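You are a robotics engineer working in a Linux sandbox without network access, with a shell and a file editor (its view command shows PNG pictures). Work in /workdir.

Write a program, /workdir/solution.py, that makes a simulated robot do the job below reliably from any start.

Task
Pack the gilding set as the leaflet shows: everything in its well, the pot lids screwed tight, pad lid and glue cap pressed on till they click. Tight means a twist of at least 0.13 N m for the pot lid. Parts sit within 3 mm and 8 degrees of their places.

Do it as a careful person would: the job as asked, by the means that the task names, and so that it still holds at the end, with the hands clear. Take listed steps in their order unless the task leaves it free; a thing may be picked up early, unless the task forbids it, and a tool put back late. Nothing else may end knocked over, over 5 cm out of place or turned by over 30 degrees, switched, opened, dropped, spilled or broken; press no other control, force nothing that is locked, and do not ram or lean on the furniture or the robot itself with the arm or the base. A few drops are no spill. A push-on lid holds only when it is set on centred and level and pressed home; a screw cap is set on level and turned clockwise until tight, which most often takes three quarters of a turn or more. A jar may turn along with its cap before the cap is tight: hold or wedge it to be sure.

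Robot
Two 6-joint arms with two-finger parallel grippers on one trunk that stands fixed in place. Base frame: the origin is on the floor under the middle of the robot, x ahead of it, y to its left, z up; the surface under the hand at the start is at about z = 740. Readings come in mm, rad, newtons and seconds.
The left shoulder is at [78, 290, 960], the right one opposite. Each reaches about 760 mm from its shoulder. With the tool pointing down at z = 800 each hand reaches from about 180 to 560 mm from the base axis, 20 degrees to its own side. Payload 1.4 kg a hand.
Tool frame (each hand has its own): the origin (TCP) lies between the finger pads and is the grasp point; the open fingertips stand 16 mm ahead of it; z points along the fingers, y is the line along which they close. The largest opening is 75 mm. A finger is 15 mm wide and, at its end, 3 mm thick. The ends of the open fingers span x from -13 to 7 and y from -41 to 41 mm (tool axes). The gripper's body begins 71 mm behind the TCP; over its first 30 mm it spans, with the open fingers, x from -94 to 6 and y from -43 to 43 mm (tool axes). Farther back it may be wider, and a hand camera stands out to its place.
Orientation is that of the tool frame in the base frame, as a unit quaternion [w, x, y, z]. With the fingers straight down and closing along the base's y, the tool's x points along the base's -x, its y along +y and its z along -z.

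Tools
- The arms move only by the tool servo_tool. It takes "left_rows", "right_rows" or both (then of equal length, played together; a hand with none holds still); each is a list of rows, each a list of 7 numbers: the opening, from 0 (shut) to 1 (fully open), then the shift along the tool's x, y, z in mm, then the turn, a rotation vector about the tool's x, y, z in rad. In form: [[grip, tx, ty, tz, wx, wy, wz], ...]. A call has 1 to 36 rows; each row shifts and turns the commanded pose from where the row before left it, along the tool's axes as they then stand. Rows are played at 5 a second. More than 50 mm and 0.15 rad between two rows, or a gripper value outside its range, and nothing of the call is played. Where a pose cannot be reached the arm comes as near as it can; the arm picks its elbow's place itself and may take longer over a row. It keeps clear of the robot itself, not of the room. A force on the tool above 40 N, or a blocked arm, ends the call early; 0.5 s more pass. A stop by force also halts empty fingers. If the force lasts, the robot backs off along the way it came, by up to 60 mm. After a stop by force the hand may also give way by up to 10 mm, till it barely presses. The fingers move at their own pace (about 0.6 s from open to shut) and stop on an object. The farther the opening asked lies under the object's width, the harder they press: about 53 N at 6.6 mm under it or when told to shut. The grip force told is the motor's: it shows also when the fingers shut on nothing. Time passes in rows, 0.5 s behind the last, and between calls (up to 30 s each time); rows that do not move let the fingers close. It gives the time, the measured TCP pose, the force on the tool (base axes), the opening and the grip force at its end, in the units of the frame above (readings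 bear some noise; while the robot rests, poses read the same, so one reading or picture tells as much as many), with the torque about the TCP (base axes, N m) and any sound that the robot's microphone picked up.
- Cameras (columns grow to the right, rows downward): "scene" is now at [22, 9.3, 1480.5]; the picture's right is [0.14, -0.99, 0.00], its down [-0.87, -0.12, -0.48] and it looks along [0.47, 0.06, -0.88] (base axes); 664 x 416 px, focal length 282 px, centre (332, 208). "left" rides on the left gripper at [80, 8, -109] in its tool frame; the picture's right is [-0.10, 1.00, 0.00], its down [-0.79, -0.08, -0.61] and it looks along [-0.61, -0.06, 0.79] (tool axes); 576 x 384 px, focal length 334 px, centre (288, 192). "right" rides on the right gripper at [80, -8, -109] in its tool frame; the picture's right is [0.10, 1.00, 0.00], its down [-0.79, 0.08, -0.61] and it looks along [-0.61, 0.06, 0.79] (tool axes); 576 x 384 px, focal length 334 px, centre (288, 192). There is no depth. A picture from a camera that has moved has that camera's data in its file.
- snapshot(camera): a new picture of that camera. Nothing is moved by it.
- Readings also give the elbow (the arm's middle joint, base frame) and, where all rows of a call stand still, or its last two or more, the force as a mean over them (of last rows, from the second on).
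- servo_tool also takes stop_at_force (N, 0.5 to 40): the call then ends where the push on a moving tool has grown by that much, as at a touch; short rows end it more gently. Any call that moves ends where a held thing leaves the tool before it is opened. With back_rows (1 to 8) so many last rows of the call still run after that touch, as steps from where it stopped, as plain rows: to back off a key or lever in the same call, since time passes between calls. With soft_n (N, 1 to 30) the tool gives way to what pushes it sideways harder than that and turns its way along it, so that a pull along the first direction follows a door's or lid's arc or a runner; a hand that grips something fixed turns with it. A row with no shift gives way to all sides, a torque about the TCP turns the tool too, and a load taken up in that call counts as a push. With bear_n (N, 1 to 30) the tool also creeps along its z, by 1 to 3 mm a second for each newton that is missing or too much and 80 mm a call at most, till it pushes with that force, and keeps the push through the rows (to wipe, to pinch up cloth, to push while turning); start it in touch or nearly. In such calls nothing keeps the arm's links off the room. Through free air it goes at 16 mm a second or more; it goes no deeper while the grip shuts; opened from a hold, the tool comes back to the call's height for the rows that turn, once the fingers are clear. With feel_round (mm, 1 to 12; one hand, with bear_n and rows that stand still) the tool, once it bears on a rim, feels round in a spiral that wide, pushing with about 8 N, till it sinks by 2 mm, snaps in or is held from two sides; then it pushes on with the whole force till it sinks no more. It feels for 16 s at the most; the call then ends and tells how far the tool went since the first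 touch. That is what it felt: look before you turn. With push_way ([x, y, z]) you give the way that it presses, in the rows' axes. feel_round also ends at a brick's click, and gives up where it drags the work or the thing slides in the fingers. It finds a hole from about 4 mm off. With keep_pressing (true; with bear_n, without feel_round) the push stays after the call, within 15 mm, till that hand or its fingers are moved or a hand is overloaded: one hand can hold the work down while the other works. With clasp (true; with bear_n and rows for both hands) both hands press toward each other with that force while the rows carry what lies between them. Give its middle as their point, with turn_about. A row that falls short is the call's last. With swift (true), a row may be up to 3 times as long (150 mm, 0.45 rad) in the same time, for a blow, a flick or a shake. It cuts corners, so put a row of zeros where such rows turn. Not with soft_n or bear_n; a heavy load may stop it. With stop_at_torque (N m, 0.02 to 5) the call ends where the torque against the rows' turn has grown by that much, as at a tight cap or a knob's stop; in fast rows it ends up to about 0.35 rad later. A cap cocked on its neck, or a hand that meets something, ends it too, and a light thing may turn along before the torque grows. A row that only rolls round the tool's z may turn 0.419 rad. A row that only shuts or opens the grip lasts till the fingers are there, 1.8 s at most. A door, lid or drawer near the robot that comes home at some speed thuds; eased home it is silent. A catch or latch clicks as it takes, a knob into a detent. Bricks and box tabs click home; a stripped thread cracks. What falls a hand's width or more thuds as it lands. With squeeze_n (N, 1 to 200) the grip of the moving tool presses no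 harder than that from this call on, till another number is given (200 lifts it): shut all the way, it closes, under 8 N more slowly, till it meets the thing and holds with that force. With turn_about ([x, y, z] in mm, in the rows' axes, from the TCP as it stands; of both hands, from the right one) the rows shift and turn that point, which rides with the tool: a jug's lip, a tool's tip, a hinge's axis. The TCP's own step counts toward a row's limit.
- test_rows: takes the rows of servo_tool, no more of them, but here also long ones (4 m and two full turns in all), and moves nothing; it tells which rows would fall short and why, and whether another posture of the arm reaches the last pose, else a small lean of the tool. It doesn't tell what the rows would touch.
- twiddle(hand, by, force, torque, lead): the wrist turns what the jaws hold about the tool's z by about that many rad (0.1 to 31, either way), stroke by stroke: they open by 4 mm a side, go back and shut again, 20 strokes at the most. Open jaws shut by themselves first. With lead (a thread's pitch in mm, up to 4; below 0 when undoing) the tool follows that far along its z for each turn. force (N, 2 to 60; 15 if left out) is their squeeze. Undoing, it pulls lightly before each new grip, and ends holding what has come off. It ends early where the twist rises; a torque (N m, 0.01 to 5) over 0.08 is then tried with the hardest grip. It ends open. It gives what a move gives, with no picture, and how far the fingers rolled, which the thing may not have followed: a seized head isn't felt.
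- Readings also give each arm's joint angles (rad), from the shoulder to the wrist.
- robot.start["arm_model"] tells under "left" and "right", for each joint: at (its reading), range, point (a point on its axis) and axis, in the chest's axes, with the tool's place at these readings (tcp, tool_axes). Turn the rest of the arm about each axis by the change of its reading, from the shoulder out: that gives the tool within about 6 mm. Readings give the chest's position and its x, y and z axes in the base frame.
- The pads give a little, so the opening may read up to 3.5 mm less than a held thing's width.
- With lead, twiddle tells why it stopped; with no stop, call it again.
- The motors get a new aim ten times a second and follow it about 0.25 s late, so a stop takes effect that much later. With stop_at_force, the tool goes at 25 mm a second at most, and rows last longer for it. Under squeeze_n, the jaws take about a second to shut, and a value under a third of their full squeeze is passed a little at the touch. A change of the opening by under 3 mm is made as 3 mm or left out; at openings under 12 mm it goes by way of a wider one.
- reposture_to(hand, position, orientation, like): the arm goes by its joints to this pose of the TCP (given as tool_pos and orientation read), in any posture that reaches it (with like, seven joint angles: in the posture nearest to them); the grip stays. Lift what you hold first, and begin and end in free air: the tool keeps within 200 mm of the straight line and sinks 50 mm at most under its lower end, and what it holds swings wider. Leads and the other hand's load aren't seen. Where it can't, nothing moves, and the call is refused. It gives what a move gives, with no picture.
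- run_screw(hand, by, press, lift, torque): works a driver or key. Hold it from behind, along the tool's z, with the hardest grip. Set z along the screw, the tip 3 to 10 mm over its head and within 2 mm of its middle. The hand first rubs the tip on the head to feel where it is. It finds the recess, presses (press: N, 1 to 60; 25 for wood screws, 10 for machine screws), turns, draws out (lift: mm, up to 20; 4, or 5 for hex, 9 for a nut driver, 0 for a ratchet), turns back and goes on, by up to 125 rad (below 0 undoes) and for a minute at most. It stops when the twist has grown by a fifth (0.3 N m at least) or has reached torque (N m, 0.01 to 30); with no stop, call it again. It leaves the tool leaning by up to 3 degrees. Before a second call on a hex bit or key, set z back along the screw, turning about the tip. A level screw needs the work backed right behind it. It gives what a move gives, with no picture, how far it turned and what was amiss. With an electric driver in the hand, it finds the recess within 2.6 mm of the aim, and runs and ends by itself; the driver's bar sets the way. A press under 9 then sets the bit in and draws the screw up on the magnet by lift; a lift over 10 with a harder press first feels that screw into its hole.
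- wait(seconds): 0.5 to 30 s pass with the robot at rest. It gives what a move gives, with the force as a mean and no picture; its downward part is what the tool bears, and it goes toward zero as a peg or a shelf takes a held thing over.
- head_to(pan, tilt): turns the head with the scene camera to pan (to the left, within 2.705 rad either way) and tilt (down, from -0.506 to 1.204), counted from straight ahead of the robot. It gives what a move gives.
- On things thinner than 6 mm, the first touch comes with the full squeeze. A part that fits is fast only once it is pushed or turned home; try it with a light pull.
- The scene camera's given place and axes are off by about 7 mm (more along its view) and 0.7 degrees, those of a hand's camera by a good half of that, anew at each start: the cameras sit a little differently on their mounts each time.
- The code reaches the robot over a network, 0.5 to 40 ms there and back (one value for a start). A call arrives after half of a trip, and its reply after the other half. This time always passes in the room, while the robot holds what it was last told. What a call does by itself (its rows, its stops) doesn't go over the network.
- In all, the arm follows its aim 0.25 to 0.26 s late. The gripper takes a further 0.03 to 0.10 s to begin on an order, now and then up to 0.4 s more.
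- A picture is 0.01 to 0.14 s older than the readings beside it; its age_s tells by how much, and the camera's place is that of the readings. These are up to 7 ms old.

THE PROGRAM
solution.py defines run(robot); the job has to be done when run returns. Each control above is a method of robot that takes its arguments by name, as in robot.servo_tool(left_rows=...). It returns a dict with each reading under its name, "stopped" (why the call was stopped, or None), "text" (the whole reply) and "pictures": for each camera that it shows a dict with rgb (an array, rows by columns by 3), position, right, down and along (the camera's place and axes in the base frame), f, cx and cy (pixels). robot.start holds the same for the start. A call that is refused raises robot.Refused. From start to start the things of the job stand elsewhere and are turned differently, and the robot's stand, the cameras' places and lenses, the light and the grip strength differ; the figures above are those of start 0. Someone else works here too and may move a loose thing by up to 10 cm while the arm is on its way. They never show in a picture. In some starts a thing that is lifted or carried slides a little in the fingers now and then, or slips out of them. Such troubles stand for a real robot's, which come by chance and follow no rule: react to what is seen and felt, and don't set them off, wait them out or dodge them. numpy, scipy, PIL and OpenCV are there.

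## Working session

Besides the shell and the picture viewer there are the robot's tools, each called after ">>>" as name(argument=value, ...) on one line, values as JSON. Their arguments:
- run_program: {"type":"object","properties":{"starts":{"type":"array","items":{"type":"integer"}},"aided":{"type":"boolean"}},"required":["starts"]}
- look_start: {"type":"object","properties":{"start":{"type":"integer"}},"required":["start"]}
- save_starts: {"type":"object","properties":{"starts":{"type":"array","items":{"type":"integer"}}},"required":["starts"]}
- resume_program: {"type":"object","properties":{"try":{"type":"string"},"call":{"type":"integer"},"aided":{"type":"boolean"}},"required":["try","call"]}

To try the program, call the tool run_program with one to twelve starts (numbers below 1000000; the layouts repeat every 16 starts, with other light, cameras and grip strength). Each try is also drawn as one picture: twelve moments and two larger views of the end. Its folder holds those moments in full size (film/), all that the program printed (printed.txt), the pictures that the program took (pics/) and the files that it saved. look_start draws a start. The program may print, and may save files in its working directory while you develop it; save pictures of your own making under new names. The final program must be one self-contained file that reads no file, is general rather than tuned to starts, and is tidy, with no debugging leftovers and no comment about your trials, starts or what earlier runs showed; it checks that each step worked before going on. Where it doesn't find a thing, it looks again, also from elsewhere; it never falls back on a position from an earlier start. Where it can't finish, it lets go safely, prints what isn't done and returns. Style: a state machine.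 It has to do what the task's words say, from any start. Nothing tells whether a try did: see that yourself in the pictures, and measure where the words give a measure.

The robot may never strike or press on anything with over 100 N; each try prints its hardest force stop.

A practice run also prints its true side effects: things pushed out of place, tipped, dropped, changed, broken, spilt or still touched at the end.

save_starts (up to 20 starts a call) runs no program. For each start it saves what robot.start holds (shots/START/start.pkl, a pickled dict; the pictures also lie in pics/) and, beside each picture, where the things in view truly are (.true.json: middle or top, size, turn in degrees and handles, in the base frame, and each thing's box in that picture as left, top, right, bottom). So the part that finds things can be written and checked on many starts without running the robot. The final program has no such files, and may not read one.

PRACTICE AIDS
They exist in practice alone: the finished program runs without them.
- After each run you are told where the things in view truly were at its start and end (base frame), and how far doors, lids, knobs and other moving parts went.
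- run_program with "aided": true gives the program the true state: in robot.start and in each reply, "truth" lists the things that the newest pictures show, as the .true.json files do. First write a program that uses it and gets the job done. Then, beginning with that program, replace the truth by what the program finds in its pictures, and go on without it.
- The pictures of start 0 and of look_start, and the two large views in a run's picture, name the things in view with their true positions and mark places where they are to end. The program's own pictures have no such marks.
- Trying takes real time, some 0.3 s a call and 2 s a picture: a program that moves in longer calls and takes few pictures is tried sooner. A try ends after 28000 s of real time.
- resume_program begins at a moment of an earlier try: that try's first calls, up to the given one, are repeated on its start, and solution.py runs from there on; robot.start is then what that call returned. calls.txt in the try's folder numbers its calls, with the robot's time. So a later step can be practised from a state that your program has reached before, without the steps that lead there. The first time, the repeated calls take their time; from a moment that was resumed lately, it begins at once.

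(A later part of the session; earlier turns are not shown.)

```bash
cd /workdir; cat src/p7_bench.py src/p8_handling.py
```

```text
# ------------------------------------------------------------------------------------------------- the bench

TALLEST_PART = 66.0


class Bench:
    """What is known of the room and the parts, and the ways of looking at them."""

    def __init__(self, robot):
        self.robot = robot
        self.arms = [Arm(robot, hand) for hand in SIDES]
        self.unparked = list(self.arms)
        self.room = None
        self.parts = []
        self.random = np.random.default_rng(0)

    def heights(self, but=()):
        """The height map of the room and the parts; while parts are unknown, they may be anywhere."""
        if self.room is None:
            return np.full(MAP_SHAPE, BOARD_TOP + TALLEST_PART, np.float32)
        heights = self.room.heights.copy()
        for part in self.parts:
            if part not in but:
                pile(heights, part.corners, part.corners[:, 2].max(), 1.5)
        return heights

    def blind_heights(self):
        return np.maximum(self.heights(), BOARD_TOP + TALLEST_PART)

    def use(self, arm):
        """Makes room for one arm, or for none, by parking the others."""
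        for other in [other for other in self.unparked if other is not arm]:
            other.travel(shift(270, 480 * other.side, 1000) @ FINGERS_DOWN, self.heights())
            self.unparked.remove(other)
        self.unparked = [arm] if arm else []
        return arm

    def approach(self, arm, pose, opening):
        """Takes the empty hand to a pose, if it can at a height that clears any part wherever it may be."""
        self.use(arm).grip = opening
        arm.travel(pose, self.heights() if arm.way(pose, self.blind_heights()) is None else self.blind_heights())

    def find_room(self, pan, tilt):
        """Looks for the tray and the leaflet with the head's camera."""
        self.use(None)
        self.robot.head_to(pan=pan, tilt=tilt)
        picture = self.robot.snapshot(camera="scene")["pictures"]["scene"]
        view = View(picture, camera_pose(picture))
        seen = find_tray(view)
        if seen is None:
            return False
        tray = upright(*seen[:2, 3], TRAY_TOP, heading(seen))
        leaflet = find_leaflet(View(picture, tray @ inv(seen) @ view.pose, white_balance(view)), tray)
        self.room = Room(tray, leaflet)
        return leaflet is not None

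    def place_camera(self, arm, view, outline, reaches, spread, enough):
        """Corrects a view's pose by the fixed edges in it; tells whether enough of them were found."""
        tray = self.room.tray
        outline = in_sight(outline, tray, view, self.parts)
        fit = fit_pose([view], tray, lambda *_: outline, reaches, spread, pivot=place_of(inv(tray), arm.pose[:3, 3]))
        if fit.share < 0.6 or fit.count < enough:
            return False
        view.pose = tray @ inv(fit.pose) @ view.pose
        return True

    def calibrate(self, arm):
        """Measures the hand camera's mount, its colours and the arm's errors; returns the views of the tray."""
        heights = self.blind_heights() + 15
        poses = np.zeros((0, 4, 4))
        for distance in (255, 290, 330, 370):
            if len(poses) < 150:
                poses = np.concatenate([poses, *(arm.viewpoints(place_of(self.room.tray, (u, v, 0)), distance, heights + 10, 0.2)
                                                 for u in (-70, 0, 70) for v in (-20, 30))])
        self.use(arm)
        joints = arm.joints(poses)
        order = [np.argmin(norm(joints - joints.mean(0), axis=1))]
        arm.travel(poses[order[0]], heights)
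        shots = []
        for opening in (25, 50, FULL_OPENING):
            arm.set_grip(opening)
            shots.append((arm.snapshot(), arm.opening))
        arm.mount = measure_mount(arm.side, shots)
        arm.balance = white_balance(arm.view_of(shots[-1][0]))
        views = []
        while len(views) < 9 and len(order) < 15:
            arm.travel(poses[order[-1]], heights)
            view, rough = arm.look(), len(views) < 4
            if rough:
                view.pose = aim_at_tray(view, self.room.tray)
            reaches, spread = ((16, 10, 6, 3, 2, 1.5), [15] * 3 + [0.05] * 3) if rough else ((10, 6, 3, 2, 1.5), [3] * 3 + [0.01] * 3)
            if self.place_camera(arm, view, TRAY_OUTLINE, reaches, spread, 120):
                arm.errors.learn(arm.reported, arm.play, view.pose @ inv(arm.mount))
                views.append(view)
            order.append(np.argmax(norm((joints[:, None] - joints[order]) * [2, 2, 2, 1, 1, 0.6], axis=2).min(1)))
        return views

    def label_colours(self, views):
        """The colour of the label at each pot's well."""
        labels = apply(self.room.tray, [(u + along, LABEL_ROW, 0) for u in POT_WELLS for along in (-7, 0, 7)])
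        votes = np.array([sum(sample(view.maps[colour] * view.open, view.project(labels)) for view in views).reshape(4, 3).sum(1)
                          for colour in POT_COLOURS])
        order = max(itertools.permutations(range(4)), key=lambda order: votes[order, range(4)].sum())
        return [POT_COLOURS[index] for index in order]

    def look(self, arm, with_board=True):
        """A new view from a hand, its pose and the arm's corrected by the tray and the board."""
        view = arm.look()
        outline = TRAY_OUTLINE
        if with_board:
            outline = Outline.join([outline, board_outline(place_of(inv(self.room.tray), view.pose[:3, 3]))])
        view.placed = self.place_camera(arm, view, outline, (12, 6, 3, 2, 1.5), [2] * 3 + [0.007] * 3, 25 if with_board else 50)
        if view.placed:
            arm.drift = gap(arm.errors.true_pose(arm.reported, arm.play), view.pose @ inv(arm.mount))
        return view

    def missing_kinds(self, parts):
        return [kind for name, kind in KINDS.items() if sum(part.kind is kind for part in parts) < COUNTS[name]]

    def survey(self, arm, points, most, on_tray):
        """Looks at some points of the table from several sides and returns the parts that it sights there anew."""
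        heights = self.blind_heights()
        low, high = points.min(0) - [230, 170, 0], points.max(0) + [40, 170, 0]
        x, y, z, yaw, pitch, bank = self.random.uniform([*low[:2], 840, -2.6, -0.6, -0.3], [*high[:2], 1010, 2.6, 0.6, 0.3], (5000, 6)).T
        poses = spin(2, yaw) @ spin(1, pitch) @ spin(0, bank) @ FINGERS_DOWN
        poses[:, :3, 3] = np.column_stack([x, y, z])
        poses = self.use(arm).usable(poses, heights)
        coverage, need, sightings = arm.coverage(poses, points), np.ones(len(points)), []
        arm.set_grip(0)
        for _ in range(most if len(poses) else 0):
            best = np.argmax(coverage @ need)
            need *= 1 - 0.7 * coverage[best]
            arm.travel(poses[best], heights)
            known = self.parts + [sighting for sighting in sort_out(sightings, self.parts) if sighting.rating > CERTAIN]
            sightings += spot_parts(self.room, self.look(arm), self.missing_kinds(known), known,
                                    lambda spot: on_tray or self.room.ground(spot) < TRAY_TOP)
            if not self.missing_kinds(self.parts + [sighting for sighting in sort_out(sightings, self.parts) if sighting.rating > CERTAIN]):
                break
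        return sightings

    def table_points(self, arm):
        """Points over the half of the table that is on an arm's side."""
        points = np.array([place_of(self.room.board, (-arm.side * u, v, 0)) for u in range(-20, 500, 30) for v in range(-215, 260, 30)])
        return np.array([point for point in points if self.room.in_the_open(point, point + 500 * UP)])

    def go_and_see(self, part, slant, avoid=(), along=None):
        """Looks at a part from close by, at a slant, from a side not yet tried and along an axis if one is given."""
        heights, choices = self.heights(), []
        for arm, distance in itertools.product(self.arms, (185, 250)):
            poses = arm.viewpoints(part.middle, distance, heights, 0.25)
            eyes = (poses @ arm.mount)[:, :3, 3]
            ways = unit(eyes - part.middle)
            sight_lines = np.linspace(part.middle + 45 * ways, eyes, 20, axis=1)
            costs = (3 * abs(np.arccos(ways[:, 2]) - slant) + abs(poses[:, 2, 1]) + (distance > 200) + 0.4 * (arm not in self.unparked)
                     + 2 * (clearance(widened(heights, 10), np.eye(4), sight_lines) < 12) + abs(part.middle[1] - 300 * arm.side) / 400
                     + sum(2.5 * ramp(ways @ way, 0.55, 1) for way in avoid))
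            if along is not None:
                costs += 3 * (1 - abs(ways @ along))
            choices += zip(costs, itertools.repeat(arm), poses)
        if not choices:
            raise Mishap(f"the {part.kind.name} can't be looked at")
        _, arm, pose = min(choices, key=lambda choice: choice[0])
        self.approach(arm, pose, FULL_OPENING)
        return self.look(arm)

    def others(self, part):
        """The other parts, without that on which one sits or that sits on it."""
        return [other for other in self.parts if norm((other.middle - part.middle)[:2]) > 12]

    def follow_part(self, view, part, reach, freedom, pose=None):
        """Fits a known part to a new view, starting from its own pose or a given one."""
        part = part if pose is None else Part(part.kind, pose)
        floor = TRAY_TOP if self.room.ground(part.middle) == TRAY_TOP else 0
        near = [other for other in self.others(part) if norm(other.middle - part.middle) < 160]

        def unhidden(outline, pose):
            outline = in_sight(outline, pose, view, near)
            return outline.where(~self.room.hides(apply(pose, outline.points), view.pose[:3, 3], floor))

        starts = [part.pose] + [shift(*offset) @ part.pose for offset in circle(0.6 * reach, corners=4 if reach > 3 else 0)]
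        return max((sight(view, part.kind, pose, freedom, min(reach, 4), unhidden) for pose in starts),
                   key=lambda sighting: sighting.evidence)

    def find_again(self, view, part):
        """The best sighting of a part near its known place, or else anywhere in the view."""
        others = self.others(part)
        sightings = [weighed(self.room, self.follow_part(view, part, 6, freedom_of(part), part.pose @ turn))
                     for turn in quarter_turns(part.kind)]
        sightings += spot_parts(self.room, view, [part.kind], others, lambda spot: norm(spot - part.middle) < 170)
        sightings = [sighting for sighting in sightings if all(norm(sighting.middle - other.middle) > 20 for other in others)]
        if not sightings:
            return None
        best = max(sightings, key=lambda sighting: sighting.evidence)
        loose = weighed(self.room, self.follow_part(view, best, 3, LOOSE)) if best.rating < CERTAIN else best
        best = max(best, loose, key=lambda sighting: sighting.evidence)
        return best if best.rating > PLAUSIBLE else None

    def locate(self, part):
        """Looks at a part from close by, from up to three sides; gives its best rating, or 0 if it is not there."""
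        tried, best, best_view = [], None, None
        for _ in range(3):
            view = self.go_and_see(part, 0.6, tried)
            tried.append(view.way_from(part.middle))
            seen = self.find_again(view, part)
            if seen and (best is None or seen.rating > best.rating):
                best, best_view, part.pose = seen, view, seen.pose
            if best and best.rating > CLEAR and norm(view.project(part.middle) - view.centre) < 190:
                break
        if best and best.freedom != STIFF:
            self.triangulate(part, best_view)
        if best and part.kind.name == "cap" and lean(part.pose) > 1:
            self.find_mouth(part)
        return best.rating if best else 0.0

    def triangulate(self, part, view):
        """Betters the pose of a part that does not rest level by a look from another side."""
        views = [view, self.go_and_see(part, 0.7, [view.way_from(part.middle)])]
        seen = self.follow_part(views[1], part, 6, SLOPING)
        if seen.rating > PLAUSIBLE:
            first, second = (np.eye(3) - 0.96 * np.outer(*[view.way_from(part.middle)] * 2) for view in views)
            start = shift(*np.linalg.solve(first + second, second @ (seen.middle - part.middle))) @ part.pose
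            first, second = (self.follow_part(view, part, 2, AT_HEIGHT, start) for view in views)
            part.pose = nudged(first.pose, gap(first.pose, second.pose) * second.evidence / (first.evidence + second.evidence))

    def find_mouth(self, cap):
        """Looks at the ends of the lying cap, and turns its pose so that the hollow end is its underside."""
        end_over_end, tried, hollow = shift(z=cap.kind.size[2]) @ spin(0, np.pi), [], 0.0
        while len(tried) < (2 if abs(hollow) > 0.15 else 4):
            view = self.go_and_see(cap, 0.95, tried, cap.pose[:3, 2])
            tried.append(view.way_from(cap.middle))
            seen, facing = self.follow_part(view, cap, 4, freedom_of(cap)), tried[-1] @ cap.pose[:3, 2]
            if seen.rating > PLAUSIBLE:
                hollow -= facing * hollowness(view, seen.pose @ end_over_end if facing > 0 else seen.pose)
        if hollow < 0:
            cap.pose = cap.pose @ end_over_end

    def keep_in_sight(self, arm, part, reach):
        """Corrects a part's pose across the hand's line of sight; tells whether it is still there, as far as can be seen."""
        view = self.look(arm)
        seen = self.follow_part(view, part, reach, STIFF)
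        if seen.rating > PLAUSIBLE - 0.1:
            ray = view.way_from(seen.middle)
            part.pose = shift(*ray * (ray @ (part.middle - seen.middle))) @ seen.pose
            return True
        sight_line = np.linspace(part.middle, view.pose[:3, 3], 40)[4:]
        return sample(view.open, view.project(part.middle)) < 0.5 or clearance(widened(self.room.heights, 10), np.eye(4), sight_line) < 3

    def adopt(self, sightings):
        """Takes new sightings among the known parts; gives back those that a closer look leaves in doubt."""
        found = sort_out(sightings, self.parts)
        self.parts += found
        for sighting in found:
            if sighting.rating < CLEAR:
                sighting.rating = self.locate(sighting)
            if sighting.rating < CLEAR:
                self.parts.remove(sighting)
        return [sighting for sighting in found if sighting not in self.parts]

    def find_missing(self, on_tray):
        doubtful = []
        for _ in range(3):
            sightings = []
            for arm in sorted(self.arms, key=lambda arm: arm not in self.unparked):
                if self.missing_kinds(self.parts + [seen for seen in sort_out(sightings, self.parts) if seen.rating > CERTAIN]):
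                    sightings += self.survey(arm, self.table_points(arm), 7, on_tray)
            doubtful += self.adopt(sightings)
        self.parts += sort_out(doubtful, self.parts)

    def find_near(self, point):
        points = np.vstack([circle(radius, BOARD_TOP, 10) + point * [1, 1, 0] for radius in (15, 50, 85, 115)])
        doubtful = self.adopt(self.survey(max(self.arms, key=lambda arm: arm.side * point[1]), points, 4, True))
        self.parts += sort_out(doubtful, self.parts)

    def sits_at(self, view, part, goal):
        """Whether a view shows a part at its goal, in any turn that looks the same; None if it does not show it."""
        kind = part.kind
        goal = min(goal @ YAWS[::24 // kind.symmetry], key=lambda pose: norm(gap(pose, part.pose)[3:]))
        there, *turned_round = (self.follow_part(view, part, 1.5, STIFF, goal @ turn) for turn in quarter_turns(kind))
        elsewhere = max((self.follow_part(view, part, 3, LOOSE, pose) for pose in (part.pose, raised(goal, 5), raised(goal, 11))),
                        key=lambda seen: seen.evidence)
        astray = norm(elsewhere.middle - place_of(goal, kind.middle)) > 4 or lean(elsewhere.pose) > 0.12
        rivals = [seen for seen in turned_round if seen.evidence > 1.05 * there.evidence]
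        rivals += [elsewhere] if astray and elsewhere.rating > there.rating + 0.2 else []
        best = max(rivals or [there], key=lambda seen: seen.evidence)
        if best.rating < PLAUSIBLE + (0.07 if best is there else 0):
            return None
        part.pose = goal if best is there else best.pose
        return best is there

    def confirm(self, view, part, goal):
        """Whether a part is at its goal, or None; if the given view does not say so, it is looked at from other sides."""
        tried, verdicts = [], [self.sits_at(view, part, goal)]
        while not verdicts[-1] and len(verdicts) < 4 and verdicts.count(False) < 2:
            tried.append(view.way_from(part.middle))
            view = self.go_and_see(part, 0.7, tried)
            verdicts.append(self.sits_at(view, part, goal))
        return verdicts[-1] or (False if verdicts.count(False) > 1 else None)


# ---------------------------------------------------------------------------------------------------- handling

DIP_TILT = np.radians(8.5)
SET_ON = 5.5  # a round lid that is no higher over its place has found its neck
TIGHT = 0.2  # N m as read: the 0.13 that is asked for and the joints' friction


def seated_in_fingers(kind, held):
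    """A part's pose in the tool frame, once the shut fingers have centred it and squared it up."""
    across, pinch = held[1, :3], place_of(inv(held), (0, 0, pad_depth(kind)))
    if kind.symmetry == ROUND and abs(across[2]) < 0.7:
        across, pinch = across * [1, 1, 0], pinch * UP
    else:
        across = np.sign(across) * (abs(across) == abs(across).max())
        pinch = np.where(across, kind.middle, pinch)
    turn = np.cross(held[:3, :3] @ unit(across), [0, 1, 0])
    centred = nudged(held @ shift(*pinch), np.append([0, -place_of(held, pinch)[1], 0], turn))
    return centred @ shift(*-pinch)


class Hold:
    """A part in an arm's fingers."""

    def __init__(self, bench, arm, part, width):
        self.bench, self.arm, self.part, self.kind, self.width = bench, arm, part, part.kind, width
        if part.kind.name == "sponge":
            self.kind = sponge_kind(**{"width" if width == part.kind.width else "length": arm.opening})
        self.held = seated_in_fingers(part.kind, inv(arm.pose) @ part.pose)
        self.origin = self.pose
        self.mishaps = 0

    @property
    def pose(self):
        return self.arm.pose @ self.held

    @property
    def load(self):
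        return apply(self.held, self.kind.body.corners)

    def tool_for(self, pose):
        return pose @ inv(self.held)

    def watch(self, leeway=1.0):
        """Takes a picture, and from it corrects the arm's pose and the part's place in the fingers.

        A picture tells little of the part's distance, so that changes only when the part is seen to have slid.
        """
        arm, kind = self.arm, self.kind
        self.part.pose = self.pose
        view = self.bench.look(arm)
        guess = self.part.pose = self.pose
        (x, y, z), ray = arm.pose[:3, :3].T, view.way_from(self.part.middle)

        def fit(start, reaches, ways):
            shifts, turns = np.array([0.3 * y, *ways]), np.array([0.004 * x, 0.004 * leeway * y, 0.006 * z])
            return fit_pose([view], start, kind.outline, reaches, block_diag(shifts.T @ shifts, turns.T @ turns), guess, kind.middle)

        best = fit(guess, (3 * leeway, 2, 1.5), [0.6 * leeway * np.cross(y, ray), 0.07 * leeway * ray])
        usual = USUAL_SHARE.get(kind.name, 0.85)
        moved = norm(place_of(best.pose, kind.middle) - self.part.middle) > 0.9 * leeway
        if moved or best.share < 0.9 * usual:
            down = y * y[2] - UP
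            slid = max((fit(shift(*way) @ guess, (8, 4, 2, 1.5), [4 * down, x, z])
                        for way in (0 * x, 4 * down, 8 * down, -4 * down, 4 * x, -4 * x)), key=lambda fit: fit.count)
            if slid.count > (1 if moved else 1.4) * best.count and slid.share > 0.85 * usual:
                best = slid
        self.held = inv(arm.pose) @ best.pose
        self.part.pose = best.pose
        return best

    def carry(self, target, heights, least):
        """Takes the part to some height over a pose."""
        arm = self.arm
        arm.travel(arm.hover(self.tool_for(target), heights, self.load, least), heights, self.load, pace=28)

    def line_up(self, target, steps):
        """Lowers the part to some heights over a pose in turn, looking at it before and after each."""
        for height in steps:
            self.watch()
            self.arm.move(self.tool_for(raised(target, height)), pace=9)
        self.watch()
        self.arm.settle(self.tool_for(raised(target, steps[-1])), 1.2)
        self.arm.note_lag()

    def push(self, stages, point=(0, 0, 0), pace=4.0, **options):
        """Goes through (pose of the part, force) stages; the force acts at a point of the part."""
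        self.arm.push([(self.tool_for(pose), wrench(force)) for pose, force in stages], place_of(self.held, point), pace, **options)

    def wiggle(self, pose, down, sideways):
        """Bears down on the part while pushing it round to all sides."""
        self.push([(pose, force) for force in [*circle(sideways, -down, 12), *circle(sideways, -down, 12)[:1], -down * UP]], pace=6)

    def height_over(self, pose):
        return place_of(self.pose, self.kind.middle)[2] - place_of(pose, self.kind.middle)[2]

    def dip(self, rim, toward, back, height):
        """The part's pose with its foot's edge `toward` some side lowest, set back from its place at a rim."""
        edge = self.edge(toward)
        return rim @ shift(*edge - back * toward + height * UP) @ from_vector([0, 0, 0, *DIP_TILT * np.cross(UP, toward)]) @ shift(*-edge)

    def edge(self, toward):
        return toward * self.kind.width / 2 if self.kind.symmetry == ROUND else np.sign(toward) * self.kind.size / 2

    def best_corner(self, rim, back, heights, whim):
        """The side toward which the part and the hand have the most room to lean."""
        points = np.vstack([hand_points(self.arm.opening), apply(self.held, self.kind.body.corners[self.kind.body.corners[:, 2] > 20])])

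        def rating(toward):
            poses = self.tool_for(np.array([self.dip(rim, toward, *place) for place in ((back, 30), (back, -4), (0, -4))]))
            room = sum(min(clearance(widened(heights, margin), poses, points).min(), 2) for margin in (0, 4))
            return room + 4 * min(self.arm.margin(poses).min(), 2) - poses[1, 2, 2] + whim * self.bench.random.random()

        sides = circle(1, corners=8)
        return max(sides if self.kind.symmetry == ROUND else sides[1::2], key=rating)

    def slide_home(self, goal, depth, back, heights, whim):
        """Dips a corner of the part below a rim, slides it to the wall, rights the part and lowers it by `depth`.

        The corner starts `back` inside a well, or, if that is negative, outside a neck.  Gives the height that is left.
        """
        rim = raised(goal, depth)
        toward = self.best_corner(rim, back, heights, whim)
        edge, along = self.edge(toward), np.sign(back) * rim[:3, :3] @ toward
        self.line_up(self.dip(rim, toward, back, 0), (10, 2.5) if back > 0 else (12, 4))
        for sink in (4, 6.5, 9):
            self.push([(self.dip(rim, toward, back, -sink), -0.7 * UP)], edge)
            if place_of(self.pose, edge)[2] < rim[2, 3] - 1.8:
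                break
        self.push([(self.dip(rim, toward, 0, -4), 1.2 * along + aside * np.cross(UP, along) - 0.7 * UP)
                   for aside in (0, 0.6, -0.6, 0)], edge)
        self.push([(goal, 0.8 * along - UP)], edge, pace=3)
        self.push([(goal, -3 * UP)])
        for sideways in (1.2, 2.2):
            if self.height_over(goal) > 1.5:
                self.wiggle(goal, 2.0, sideways)
        return self.height_over(goal)

    def set_on(self, goal, rim, sideways):
        """Sets a round lid level on a neck that stands `rim` higher than its goal.  Gives the height that is left."""
        self.line_up(goal, (rim + 9, rim + 2.5))
        self.push([(raised(goal, rim - 3), -0.3 * UP)])
        for force in sideways:
            self.wiggle(raised(goal, SET_ON), 0.7, force)
            if self.height_over(goal) < SET_ON:
                break
        self.push([(raised(goal, SET_ON / 2), -2.5 * UP)])
        return self.height_over(goal)

    def press(self):
        """Presses the part straight down, harder and harder, till it clicks."""
        start, force = self.pose, 2.0
        while not self.arm.clicked and force < 35 and norm(gap(start, self.pose)[:2]) < 5 + 0.2 * force:
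            force += 3
            self.push([(self.pose, -force * UP)], pace=8, rest=2, squeeze_n=max(25, 1.7 * force))
        self.push([(self.pose, -less * UP) for less in np.linspace(force, 1, 8)], pace=15)

    def withdraw(self, goal, height):
        self.push([(raised(goal, height), np.zeros(3))], pace=8)
        self.watch(2.5)

    def let_go(self, heights):
        """Eases off, opens as far as there is room, and lifts the hand clear."""
        arm = self.arm
        self.push([(self.pose, -0.4 * UP)], self.kind.middle, pace=8)
        self.part.pose = self.pose
        openings = self.width + np.arange(REACH_IN, LET_GO - 1, -2)
        room = [min(clearance(widened(heights, 2), arm.pose, hand_points(opening)), 0) for opening in openings]
        arm.set_grip(openings[np.argmax(room)])
        arm.rise(self.bench.heights(), 50)

    def set_down(self, target):
        heights = self.bench.heights(but=[self.part])
        self.arm.rise(heights, 5, self.load)
        self.carry(target, heights, 20)
        self.line_up(target, (4,))
        self.push([(target, -1.5 * UP)], self.kind.middle)
        self.let_go(heights)

    def put_back(self):
        """After a mishap: sets the part down where it was taken or, if that has failed, right under the hand."""
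        self.mishaps += 1
        heights = self.bench.heights(but=[self.part])
        drop = clearance(heights, self.arm.pose, self.arm.outer_points(self.load))
        if self.mishaps < 3 and (drop > 5 or self.bench.room.ground(self.pose[:3, 3]) == TRAY_TOP):
            if self.mishaps > 1:
                self.arm.straighten()
            return self.set_down(self.origin)
        with contextlib.suppress(Mishap):
            self.arm.move(raised(self.arm.pose, -max(drop, 0)), pace=8)
        self.let_go(heights)


def stroke(bench, arm, poses, centre, squeeze):
    """Grips a lid from just above, turns it till it resists, and opens; tells the steps turned and whether it resisted."""
    opening = arm.grip
    bench.look(arm)
    arm.settle(raised(poses[0], 14), 2.5)
    arm.move(poses[0], pace=8)
    arm.settle(poses[0], 1.3)
    arm.note_lag()
    arm.set_grip(0, squeeze)
    if abs(arm.opening - KINDS["lid"].width + 1.5) > 3:
        raise Mishap("the lid is not between the fingers")
    steps, resists = 0, False
    while steps < len(poses) - 1 and not resists:
        piece = poses[steps + 1:steps + 4]
        arm.push([(pose, wrench(-2 * UP)) for pose in piece], place_of(inv(poses[0]), centre), pace=12)
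        resists = arm.torque[2] > TIGHT
        steps += 0 if resists else len(piece)
    arm.push([(arm.pose, NO_PUSH)])
    arm.set_grip(opening)
    return steps, resists
```

```bash
cd /workdir; cat src/p9_job.py
```

```text
# ----------------------------------------------------------------------------------------------------- the job

WELL_DEPTH = 12.0
PAD_NECK = 4.4
MOST_CARRIES, MOST_MISHAPS = 12, 40


class State(enum.Enum):
    """The states of the job; each is run by the method of the same name, which returns the next one."""
    FIND_ROOM = enum.auto()
    CALIBRATE = enum.auto()
    SURVEY = enum.auto()
    CHOOSE = enum.auto()
    SEARCH = enum.auto()
    CHECK_BASE = enum.auto()
    INSPECT = enum.auto()
    PICK = enum.auto()
    SET_DOWN = enum.auto()
    INSERT = enum.auto()
    COVER = enum.auto()
    SCREW = enum.auto()
    PRESS = enum.auto()
    CHECK = enum.auto()
    RECOVER = enum.auto()
    REVIEW = enum.auto()
    FINISH = enum.auto()
    DONE = enum.auto()


@dataclass(eq=False)
class Step:
    """A part goes into a well, or onto the part of its base step.  The height is its underside's over the tray."""
    name: str
    well: str
    height: float = -WELL_DEPTH
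    turn: float = 0.0
    base: object = None
    part: Part = None
    carries: int = 0
    failures: int = 0
    turned: float = 0.0
    touched_base: bool = False
    fastened: bool = False
    riding: bool = False
    done: bool = False

    def __str__(self):
        return f"{self.name} onto the {self.base.name}" if self.base else f"{self.name} into its well"


def leaflet_steps(colours):
    pots = [Step(f"{colour} pot", f"pot {index}") for index, colour in enumerate(colours)]
    pad, dropper = Step("pad", "pad", -5.0), Step("dropper", "dropper")
    return [*pots,
            *(Step("lid", pot.well, pot.height + 20.5, base=pot) for pot in pots),
            pad, *(Step("sponge", f"sponge {index}", turn=np.pi / 2) for index in range(2)),
            Step("pad lid", "pad", pad.height + 9.6, base=pad),
            Step("star", "star"), Step("heart", "heart"),
            Step("brush", "brush"), dropper,
            Step("cap", "dropper", dropper.height + 42.0, base=dropper)]


class Job:
    """The state machine."""

    def __init__(self, robot):
        self.robot = robot
        self.bench = Bench(robot)
        self.steps = []
        self.step = None
        self.transfer = None
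        self.hold = None
        self.mishaps = 0

    def run(self, state=State.FIND_ROOM):
        while state is not State.DONE:
            try:
                state = getattr(self, state.name.lower())()
            except Exception as trouble:  # whatever went wrong, the hand has to be made safe
                print(f"{state.name}: {trouble}")
                self.mishaps += 1
                state = State.DONE if state is State.FINISH or self.mishaps > MOST_MISHAPS + 5 else State.RECOVER
        for step in self.steps:
            if not step.done:
                print(f"Not done: {step}")

    def goal(self, step):
        return self.bench.room.tray @ shift(*WELLS[step.well][0], step.height) @ spin(2, step.turn)

    def work_heights(self):
        """The height map without the step's part, and with its base only up to where the part sits."""
        step = self.step
        heights = self.bench.heights(but=[step.part, step.base and step.base.part])
        if step.base:
            pile(heights, step.base.part.corners, self.goal(step)[2, 3])
        return heights

    def failed(self, why):
        print(f"{self.step}: {why}")
        self.step.failures += 1
        return State.CHOOSE

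    def find_room(self):
        for pan, tilt in ((0.1, 1.0), (-0.15, 0.9), (0.35, 0.9), (0.0, 1.15)):
            if self.bench.find_room(pan, tilt):
                break
        if self.bench.room is None:
            print("Not done: the tray was not found")
            return State.FINISH
        return State.CALIBRATE

    def calibrate(self):
        views = []
        for arm in self.bench.arms:
            views += self.bench.calibrate(arm)
            if len(arm.errors.samples) < 5:
                raise Mishap(f"the {arm.hand} camera does not find the tray")
        self.steps = leaflet_steps(self.bench.label_colours(views))
        return State.SURVEY

    def survey(self):
        self.bench.find_missing(False)
        return State.CHOOSE

    def choose(self):
        steps = [step for step in self.steps if not step.done and step.carries < MOST_CARRIES and (not step.base or step.base.done)]
        if not steps:
            return State.REVIEW
        step = self.step = steps[0]
        if step.touched_base:
            return State.CHECK_BASE
        if step.riding:
            step.riding, step.part.pose = False, self.goal(step)
            self.bench.parts.append(step.part)
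        if step.part not in self.bench.parts:
            free = [part for part in self.bench.parts if part.kind.name == step.name and all(other.part is not part for other in self.steps)]
            if not free:
                return State.SEARCH
            step.part = min(free, key=lambda part: norm(part.middle - self.goal(step)[:3, 3]))
        return State.INSPECT

    def search(self):
        """Looks for a lost part: round where it was, then all over the table."""
        step, count = self.step, len(self.bench.parts)
        step.carries += 2
        if step.part:
            self.bench.find_near(step.part.middle)
        if len(self.bench.parts) == count:
            self.bench.find_missing(True)
        step.part = None
        return State.CHOOSE

    def check_base(self):
        """After a failure with a lid or cap: if the part under it has left its well, that is put back first."""
        step, base, bench = self.step, self.step.base, self.bench
        step.touched_base = False
        on_it = step.part in bench.parts and norm(gap(self.goal(step), step.part.pose)[:3]) < 25
        if step.fastened:
            base.part.pose = step.part.pose @ inv(self.goal(step)) @ self.goal(base)
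        verdict = bench.confirm(bench.go_and_see(base.part, 0.8), base.part, self.goal(base))
        base.done = verdict or (verdict is None and on_it)
        if base.done:
            base.part.pose = self.goal(base)
        elif on_it:
            step.riding = True
            bench.parts.remove(step.part)
        return State.CHOOSE

    def inspect(self):
        """Looks closely at the step's part and plans its next carry."""
        step, bench = self.step, self.bench
        step.carries += 1
        if not bench.locate(step.part):
            bench.parts.remove(step.part)
            return State.SEARCH
        offset = gap(self.goal(step), step.part.pose)
        if (step.fastened or step.name == "lid") and norm(offset[:2]) < 4 and abs(offset[2]) < 6 and lean(step.part.pose) < 0.12:
            return State.CHECK if step.fastened else State.SCREW
        step.part.pose = squared_up(step.part)
        planner = Planner(bench.arms, bench.room, self.work_heights(), step.part, bench.random, min(0.7 * step.failures, 2))
        self.transfer = planner.plan(self.goal(step))
        return State.PICK if self.transfer else self.failed("no way to grip it")

    def pick(self):
        bench, part, arm, grasp, width = self.bench, self.step.part, self.transfer.arm, self.transfer.grasp, self.transfer.width
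        bench.approach(arm, arm.hover(part.pose @ grasp, bench.heights(), least=40), self.transfer.opening)
        if not bench.keep_in_sight(arm, part, 5):
            return self.failed("it is not where it was")
        above = raised(part.pose @ grasp, max(part.corners[:, 2].max() + 4 - place_of(part.pose @ grasp, (0, 0, 16))[2], 8))
        arm.move(above)
        arm.settle(above, 2.5)
        arm.move(part.pose @ grasp, pace=10)
        if not bench.keep_in_sight(arm, part, 3) and not self.step.failures:
            arm.rise(bench.heights(), 50)
            return self.failed("it is not between the fingers")
        arm.settle(part.pose @ grasp, 1.2)
        soft = part.kind.name == "sponge"
        arm.set_grip(0, 10 if soft else 25)
        if not (0.3 * width if soft else width - 4.5) < arm.opening < width + 2:
            raise Mishap(f"the fingers read {arm.opening} mm on the {part.kind.name}")
        self.hold, arm.clicked = Hold(bench, arm, part, width), False
        self.step.turned, self.step.fastened = 0.0, False
        arm.rise(bench.heights(but=[part]), 15, self.hold.load)
        self.hold.watch(2.5)
        if not self.transfer.final:
            return State.SET_DOWN
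        return {"lid": State.COVER, "pad lid": State.PRESS, "cap": State.PRESS}.get(self.step.name, State.INSERT)

    def let_go(self):
        self.hold.let_go(self.work_heights())
        self.hold = None

    def set_down(self):
        self.hold.set_down(self.transfer.target)
        self.hold = None
        return State.CHOOSE

    def insert(self):
        hold, goal, heights = self.hold, self.transfer.target, self.work_heights()
        depth = TRAY_TOP - goal[2, 3]
        hold.carry(goal, heights, 36)
        for attempt in range(3):
            if hold.slide_home(goal, depth, 3, heights, 3 * (attempt + self.step.failures)) < depth / 2 + 0.7 * attempt:
                self.let_go()
                return State.CHECK
            hold.withdraw(goal, 22)
        raise Mishap(f"the {self.step.name} does not go in")

    def bring_over_base(self):
        """Carries a lid or cap over its base, and tells how much higher than its goal that stands."""
        rim = self.step.base.part.corners[:, 2].max() - self.transfer.target[2, 3]
        self.hold.carry(self.transfer.target, self.bench.heights(but=[self.hold.part]), rim + 18)
        self.step.touched_base = True
        return rim

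    def cover(self):
        """Sets a pot's lid on, ready to be turned."""
        hold, goal, rim = self.hold, self.transfer.target, self.bring_over_base()
        for attempt in range(3):
            if hold.set_on(goal, rim, (0.5, 1.0, 1.5, 2.2)) < SET_ON + attempt:
                self.let_go()
                return State.SCREW
            hold.withdraw(goal, rim + 10)
        raise Mishap("the lid does not go on")

    def screw(self):
        """Turns the lid clockwise, stroke by stroke, till it resists and does so again from the start of a new grip."""
        bench, step, goal = self.bench, self.step, self.goal(self.step)
        plan = plan_strokes(bench.arms, self.work_heights(), goal, bench.random, min(step.failures, 3))
        if plan is None:
            return self.failed("no room to turn it")
        arm, poses = plan
        bench.use(arm).grip = KINDS["lid"].width + 12
        arm.travel(arm.hover(poses[0], bench.heights(), least=30), bench.heights())
        bench.look(arm)
        arm.move(raised(poses[0], 14))
        resisted, tight, step.touched_base = False, False, True
        for _ in range(4 + 70 // len(poses)):
            steps, resists = stroke(bench, arm, poses, goal[:3, 3], min(35 + 5 * step.failures, 45))
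            step.turned += steps * STROKE_STEP
            resisted, tight = resists, resisted and resists and steps == 0
            if tight:
                break
            reached = np.argmin(norm(gap(poses, arm.pose)[:, 3:], axis=1))
            arm.push([(raised(pose, 16), NO_PUSH) for pose in [arm.pose, *poses[reached::-3], poses[0]]], pace=17)
            arm.pushing = False
        arm.rise(bench.heights(), 50)
        if not tight:
            return self.failed("it does not get tight")
        step.fastened = step.turned > np.pi or step.failures > 2
        return State.CHECK if step.fastened else self.failed("it jams too early")

    def press(self):
        """Sets the pad's lid or the cap on, and presses it till it clicks."""
        hold, step, goal, rim = self.hold, self.step, self.transfer.target, self.bring_over_base()
        for attempt in range(3):
            if step.name == "cap":
                left = hold.set_on(goal, rim, (0.5, 0.8))
            else:
                left = hold.slide_home(goal, PAD_NECK, -3.2, self.work_heights(), 3 * (attempt + step.failures))
            if left < rim / 2 + 2:
                hold.press()
            if hold.arm.clicked:
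                step.fastened = True
                self.let_go()
                return State.CHECK
            hold.withdraw(goal, rim + 10)
        raise Mishap(f"the {step.name} does not click")

    def verify(self, view):
        """Whether the step is done: its part must be seen in place; one that has been fastened, not elsewhere."""
        step = self.step
        verdict = self.bench.confirm(view, step.part, self.goal(step))
        step.done = step.fastened if verdict is None else verdict
        return step.done

    def check(self):
        if self.verify(self.bench.look(self.bench.unparked[0])):
            return State.CHOOSE
        return self.failed("it does not sit in its place")

    def recover(self):
        """Puts down what is still held, opens the fingers and lifts the hand clear."""
        hold, step = self.hold, self.step
        if step:
            step.failures += 1
        for arm in self.bench.unparked:
            arm.push([(arm.pose, NO_PUSH)], rest=4)
            if hold and step.base and arm.clicked:
                step.fastened, hold.part.pose = True, hold.pose
            elif hold and arm.opening > 4 and arm.grip == 0:
                hold.put_back()
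            elif hold and arm.grip == 0:
                hold.part.pose = upright(*hold.pose[:2, 3], self.bench.room.ground(hold.pose[:3, 3]))
            self.hold = None
            arm.set_grip(max(arm.grip, arm.opening + REACH_IN))
            with contextlib.suppress(Mishap):
                arm.rise(self.bench.heights(), 30)
            arm.straighten()
        return State.FINISH if self.mishaps >= MOST_MISHAPS else State.CHOOSE if self.steps else State.FIND_ROOM

    def review(self):
        """Looks over the tray once more, and takes up again each step whose part has left its place."""
        bench, views = self.bench, []
        covered = [step.base for step in self.steps if step.done]
        for step in (step for step in self.steps if step.done and step not in covered):
            self.step, near = step, [view for view in views if view.shows(step.part.middle, 290)]
            if not any(bench.sits_at(view, Part(step.part.kind, step.part.pose), self.goal(step)) for view in near):
                views.append(bench.go_and_see(step.part, 0.6))
                if not self.verify(views[-1]):
                    return self.failed("it has left its place")
        return State.FINISH

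    def finish(self):
        self.bench.use(None)
        return State.DONE


def run(robot):
    Job(robot).run()
```

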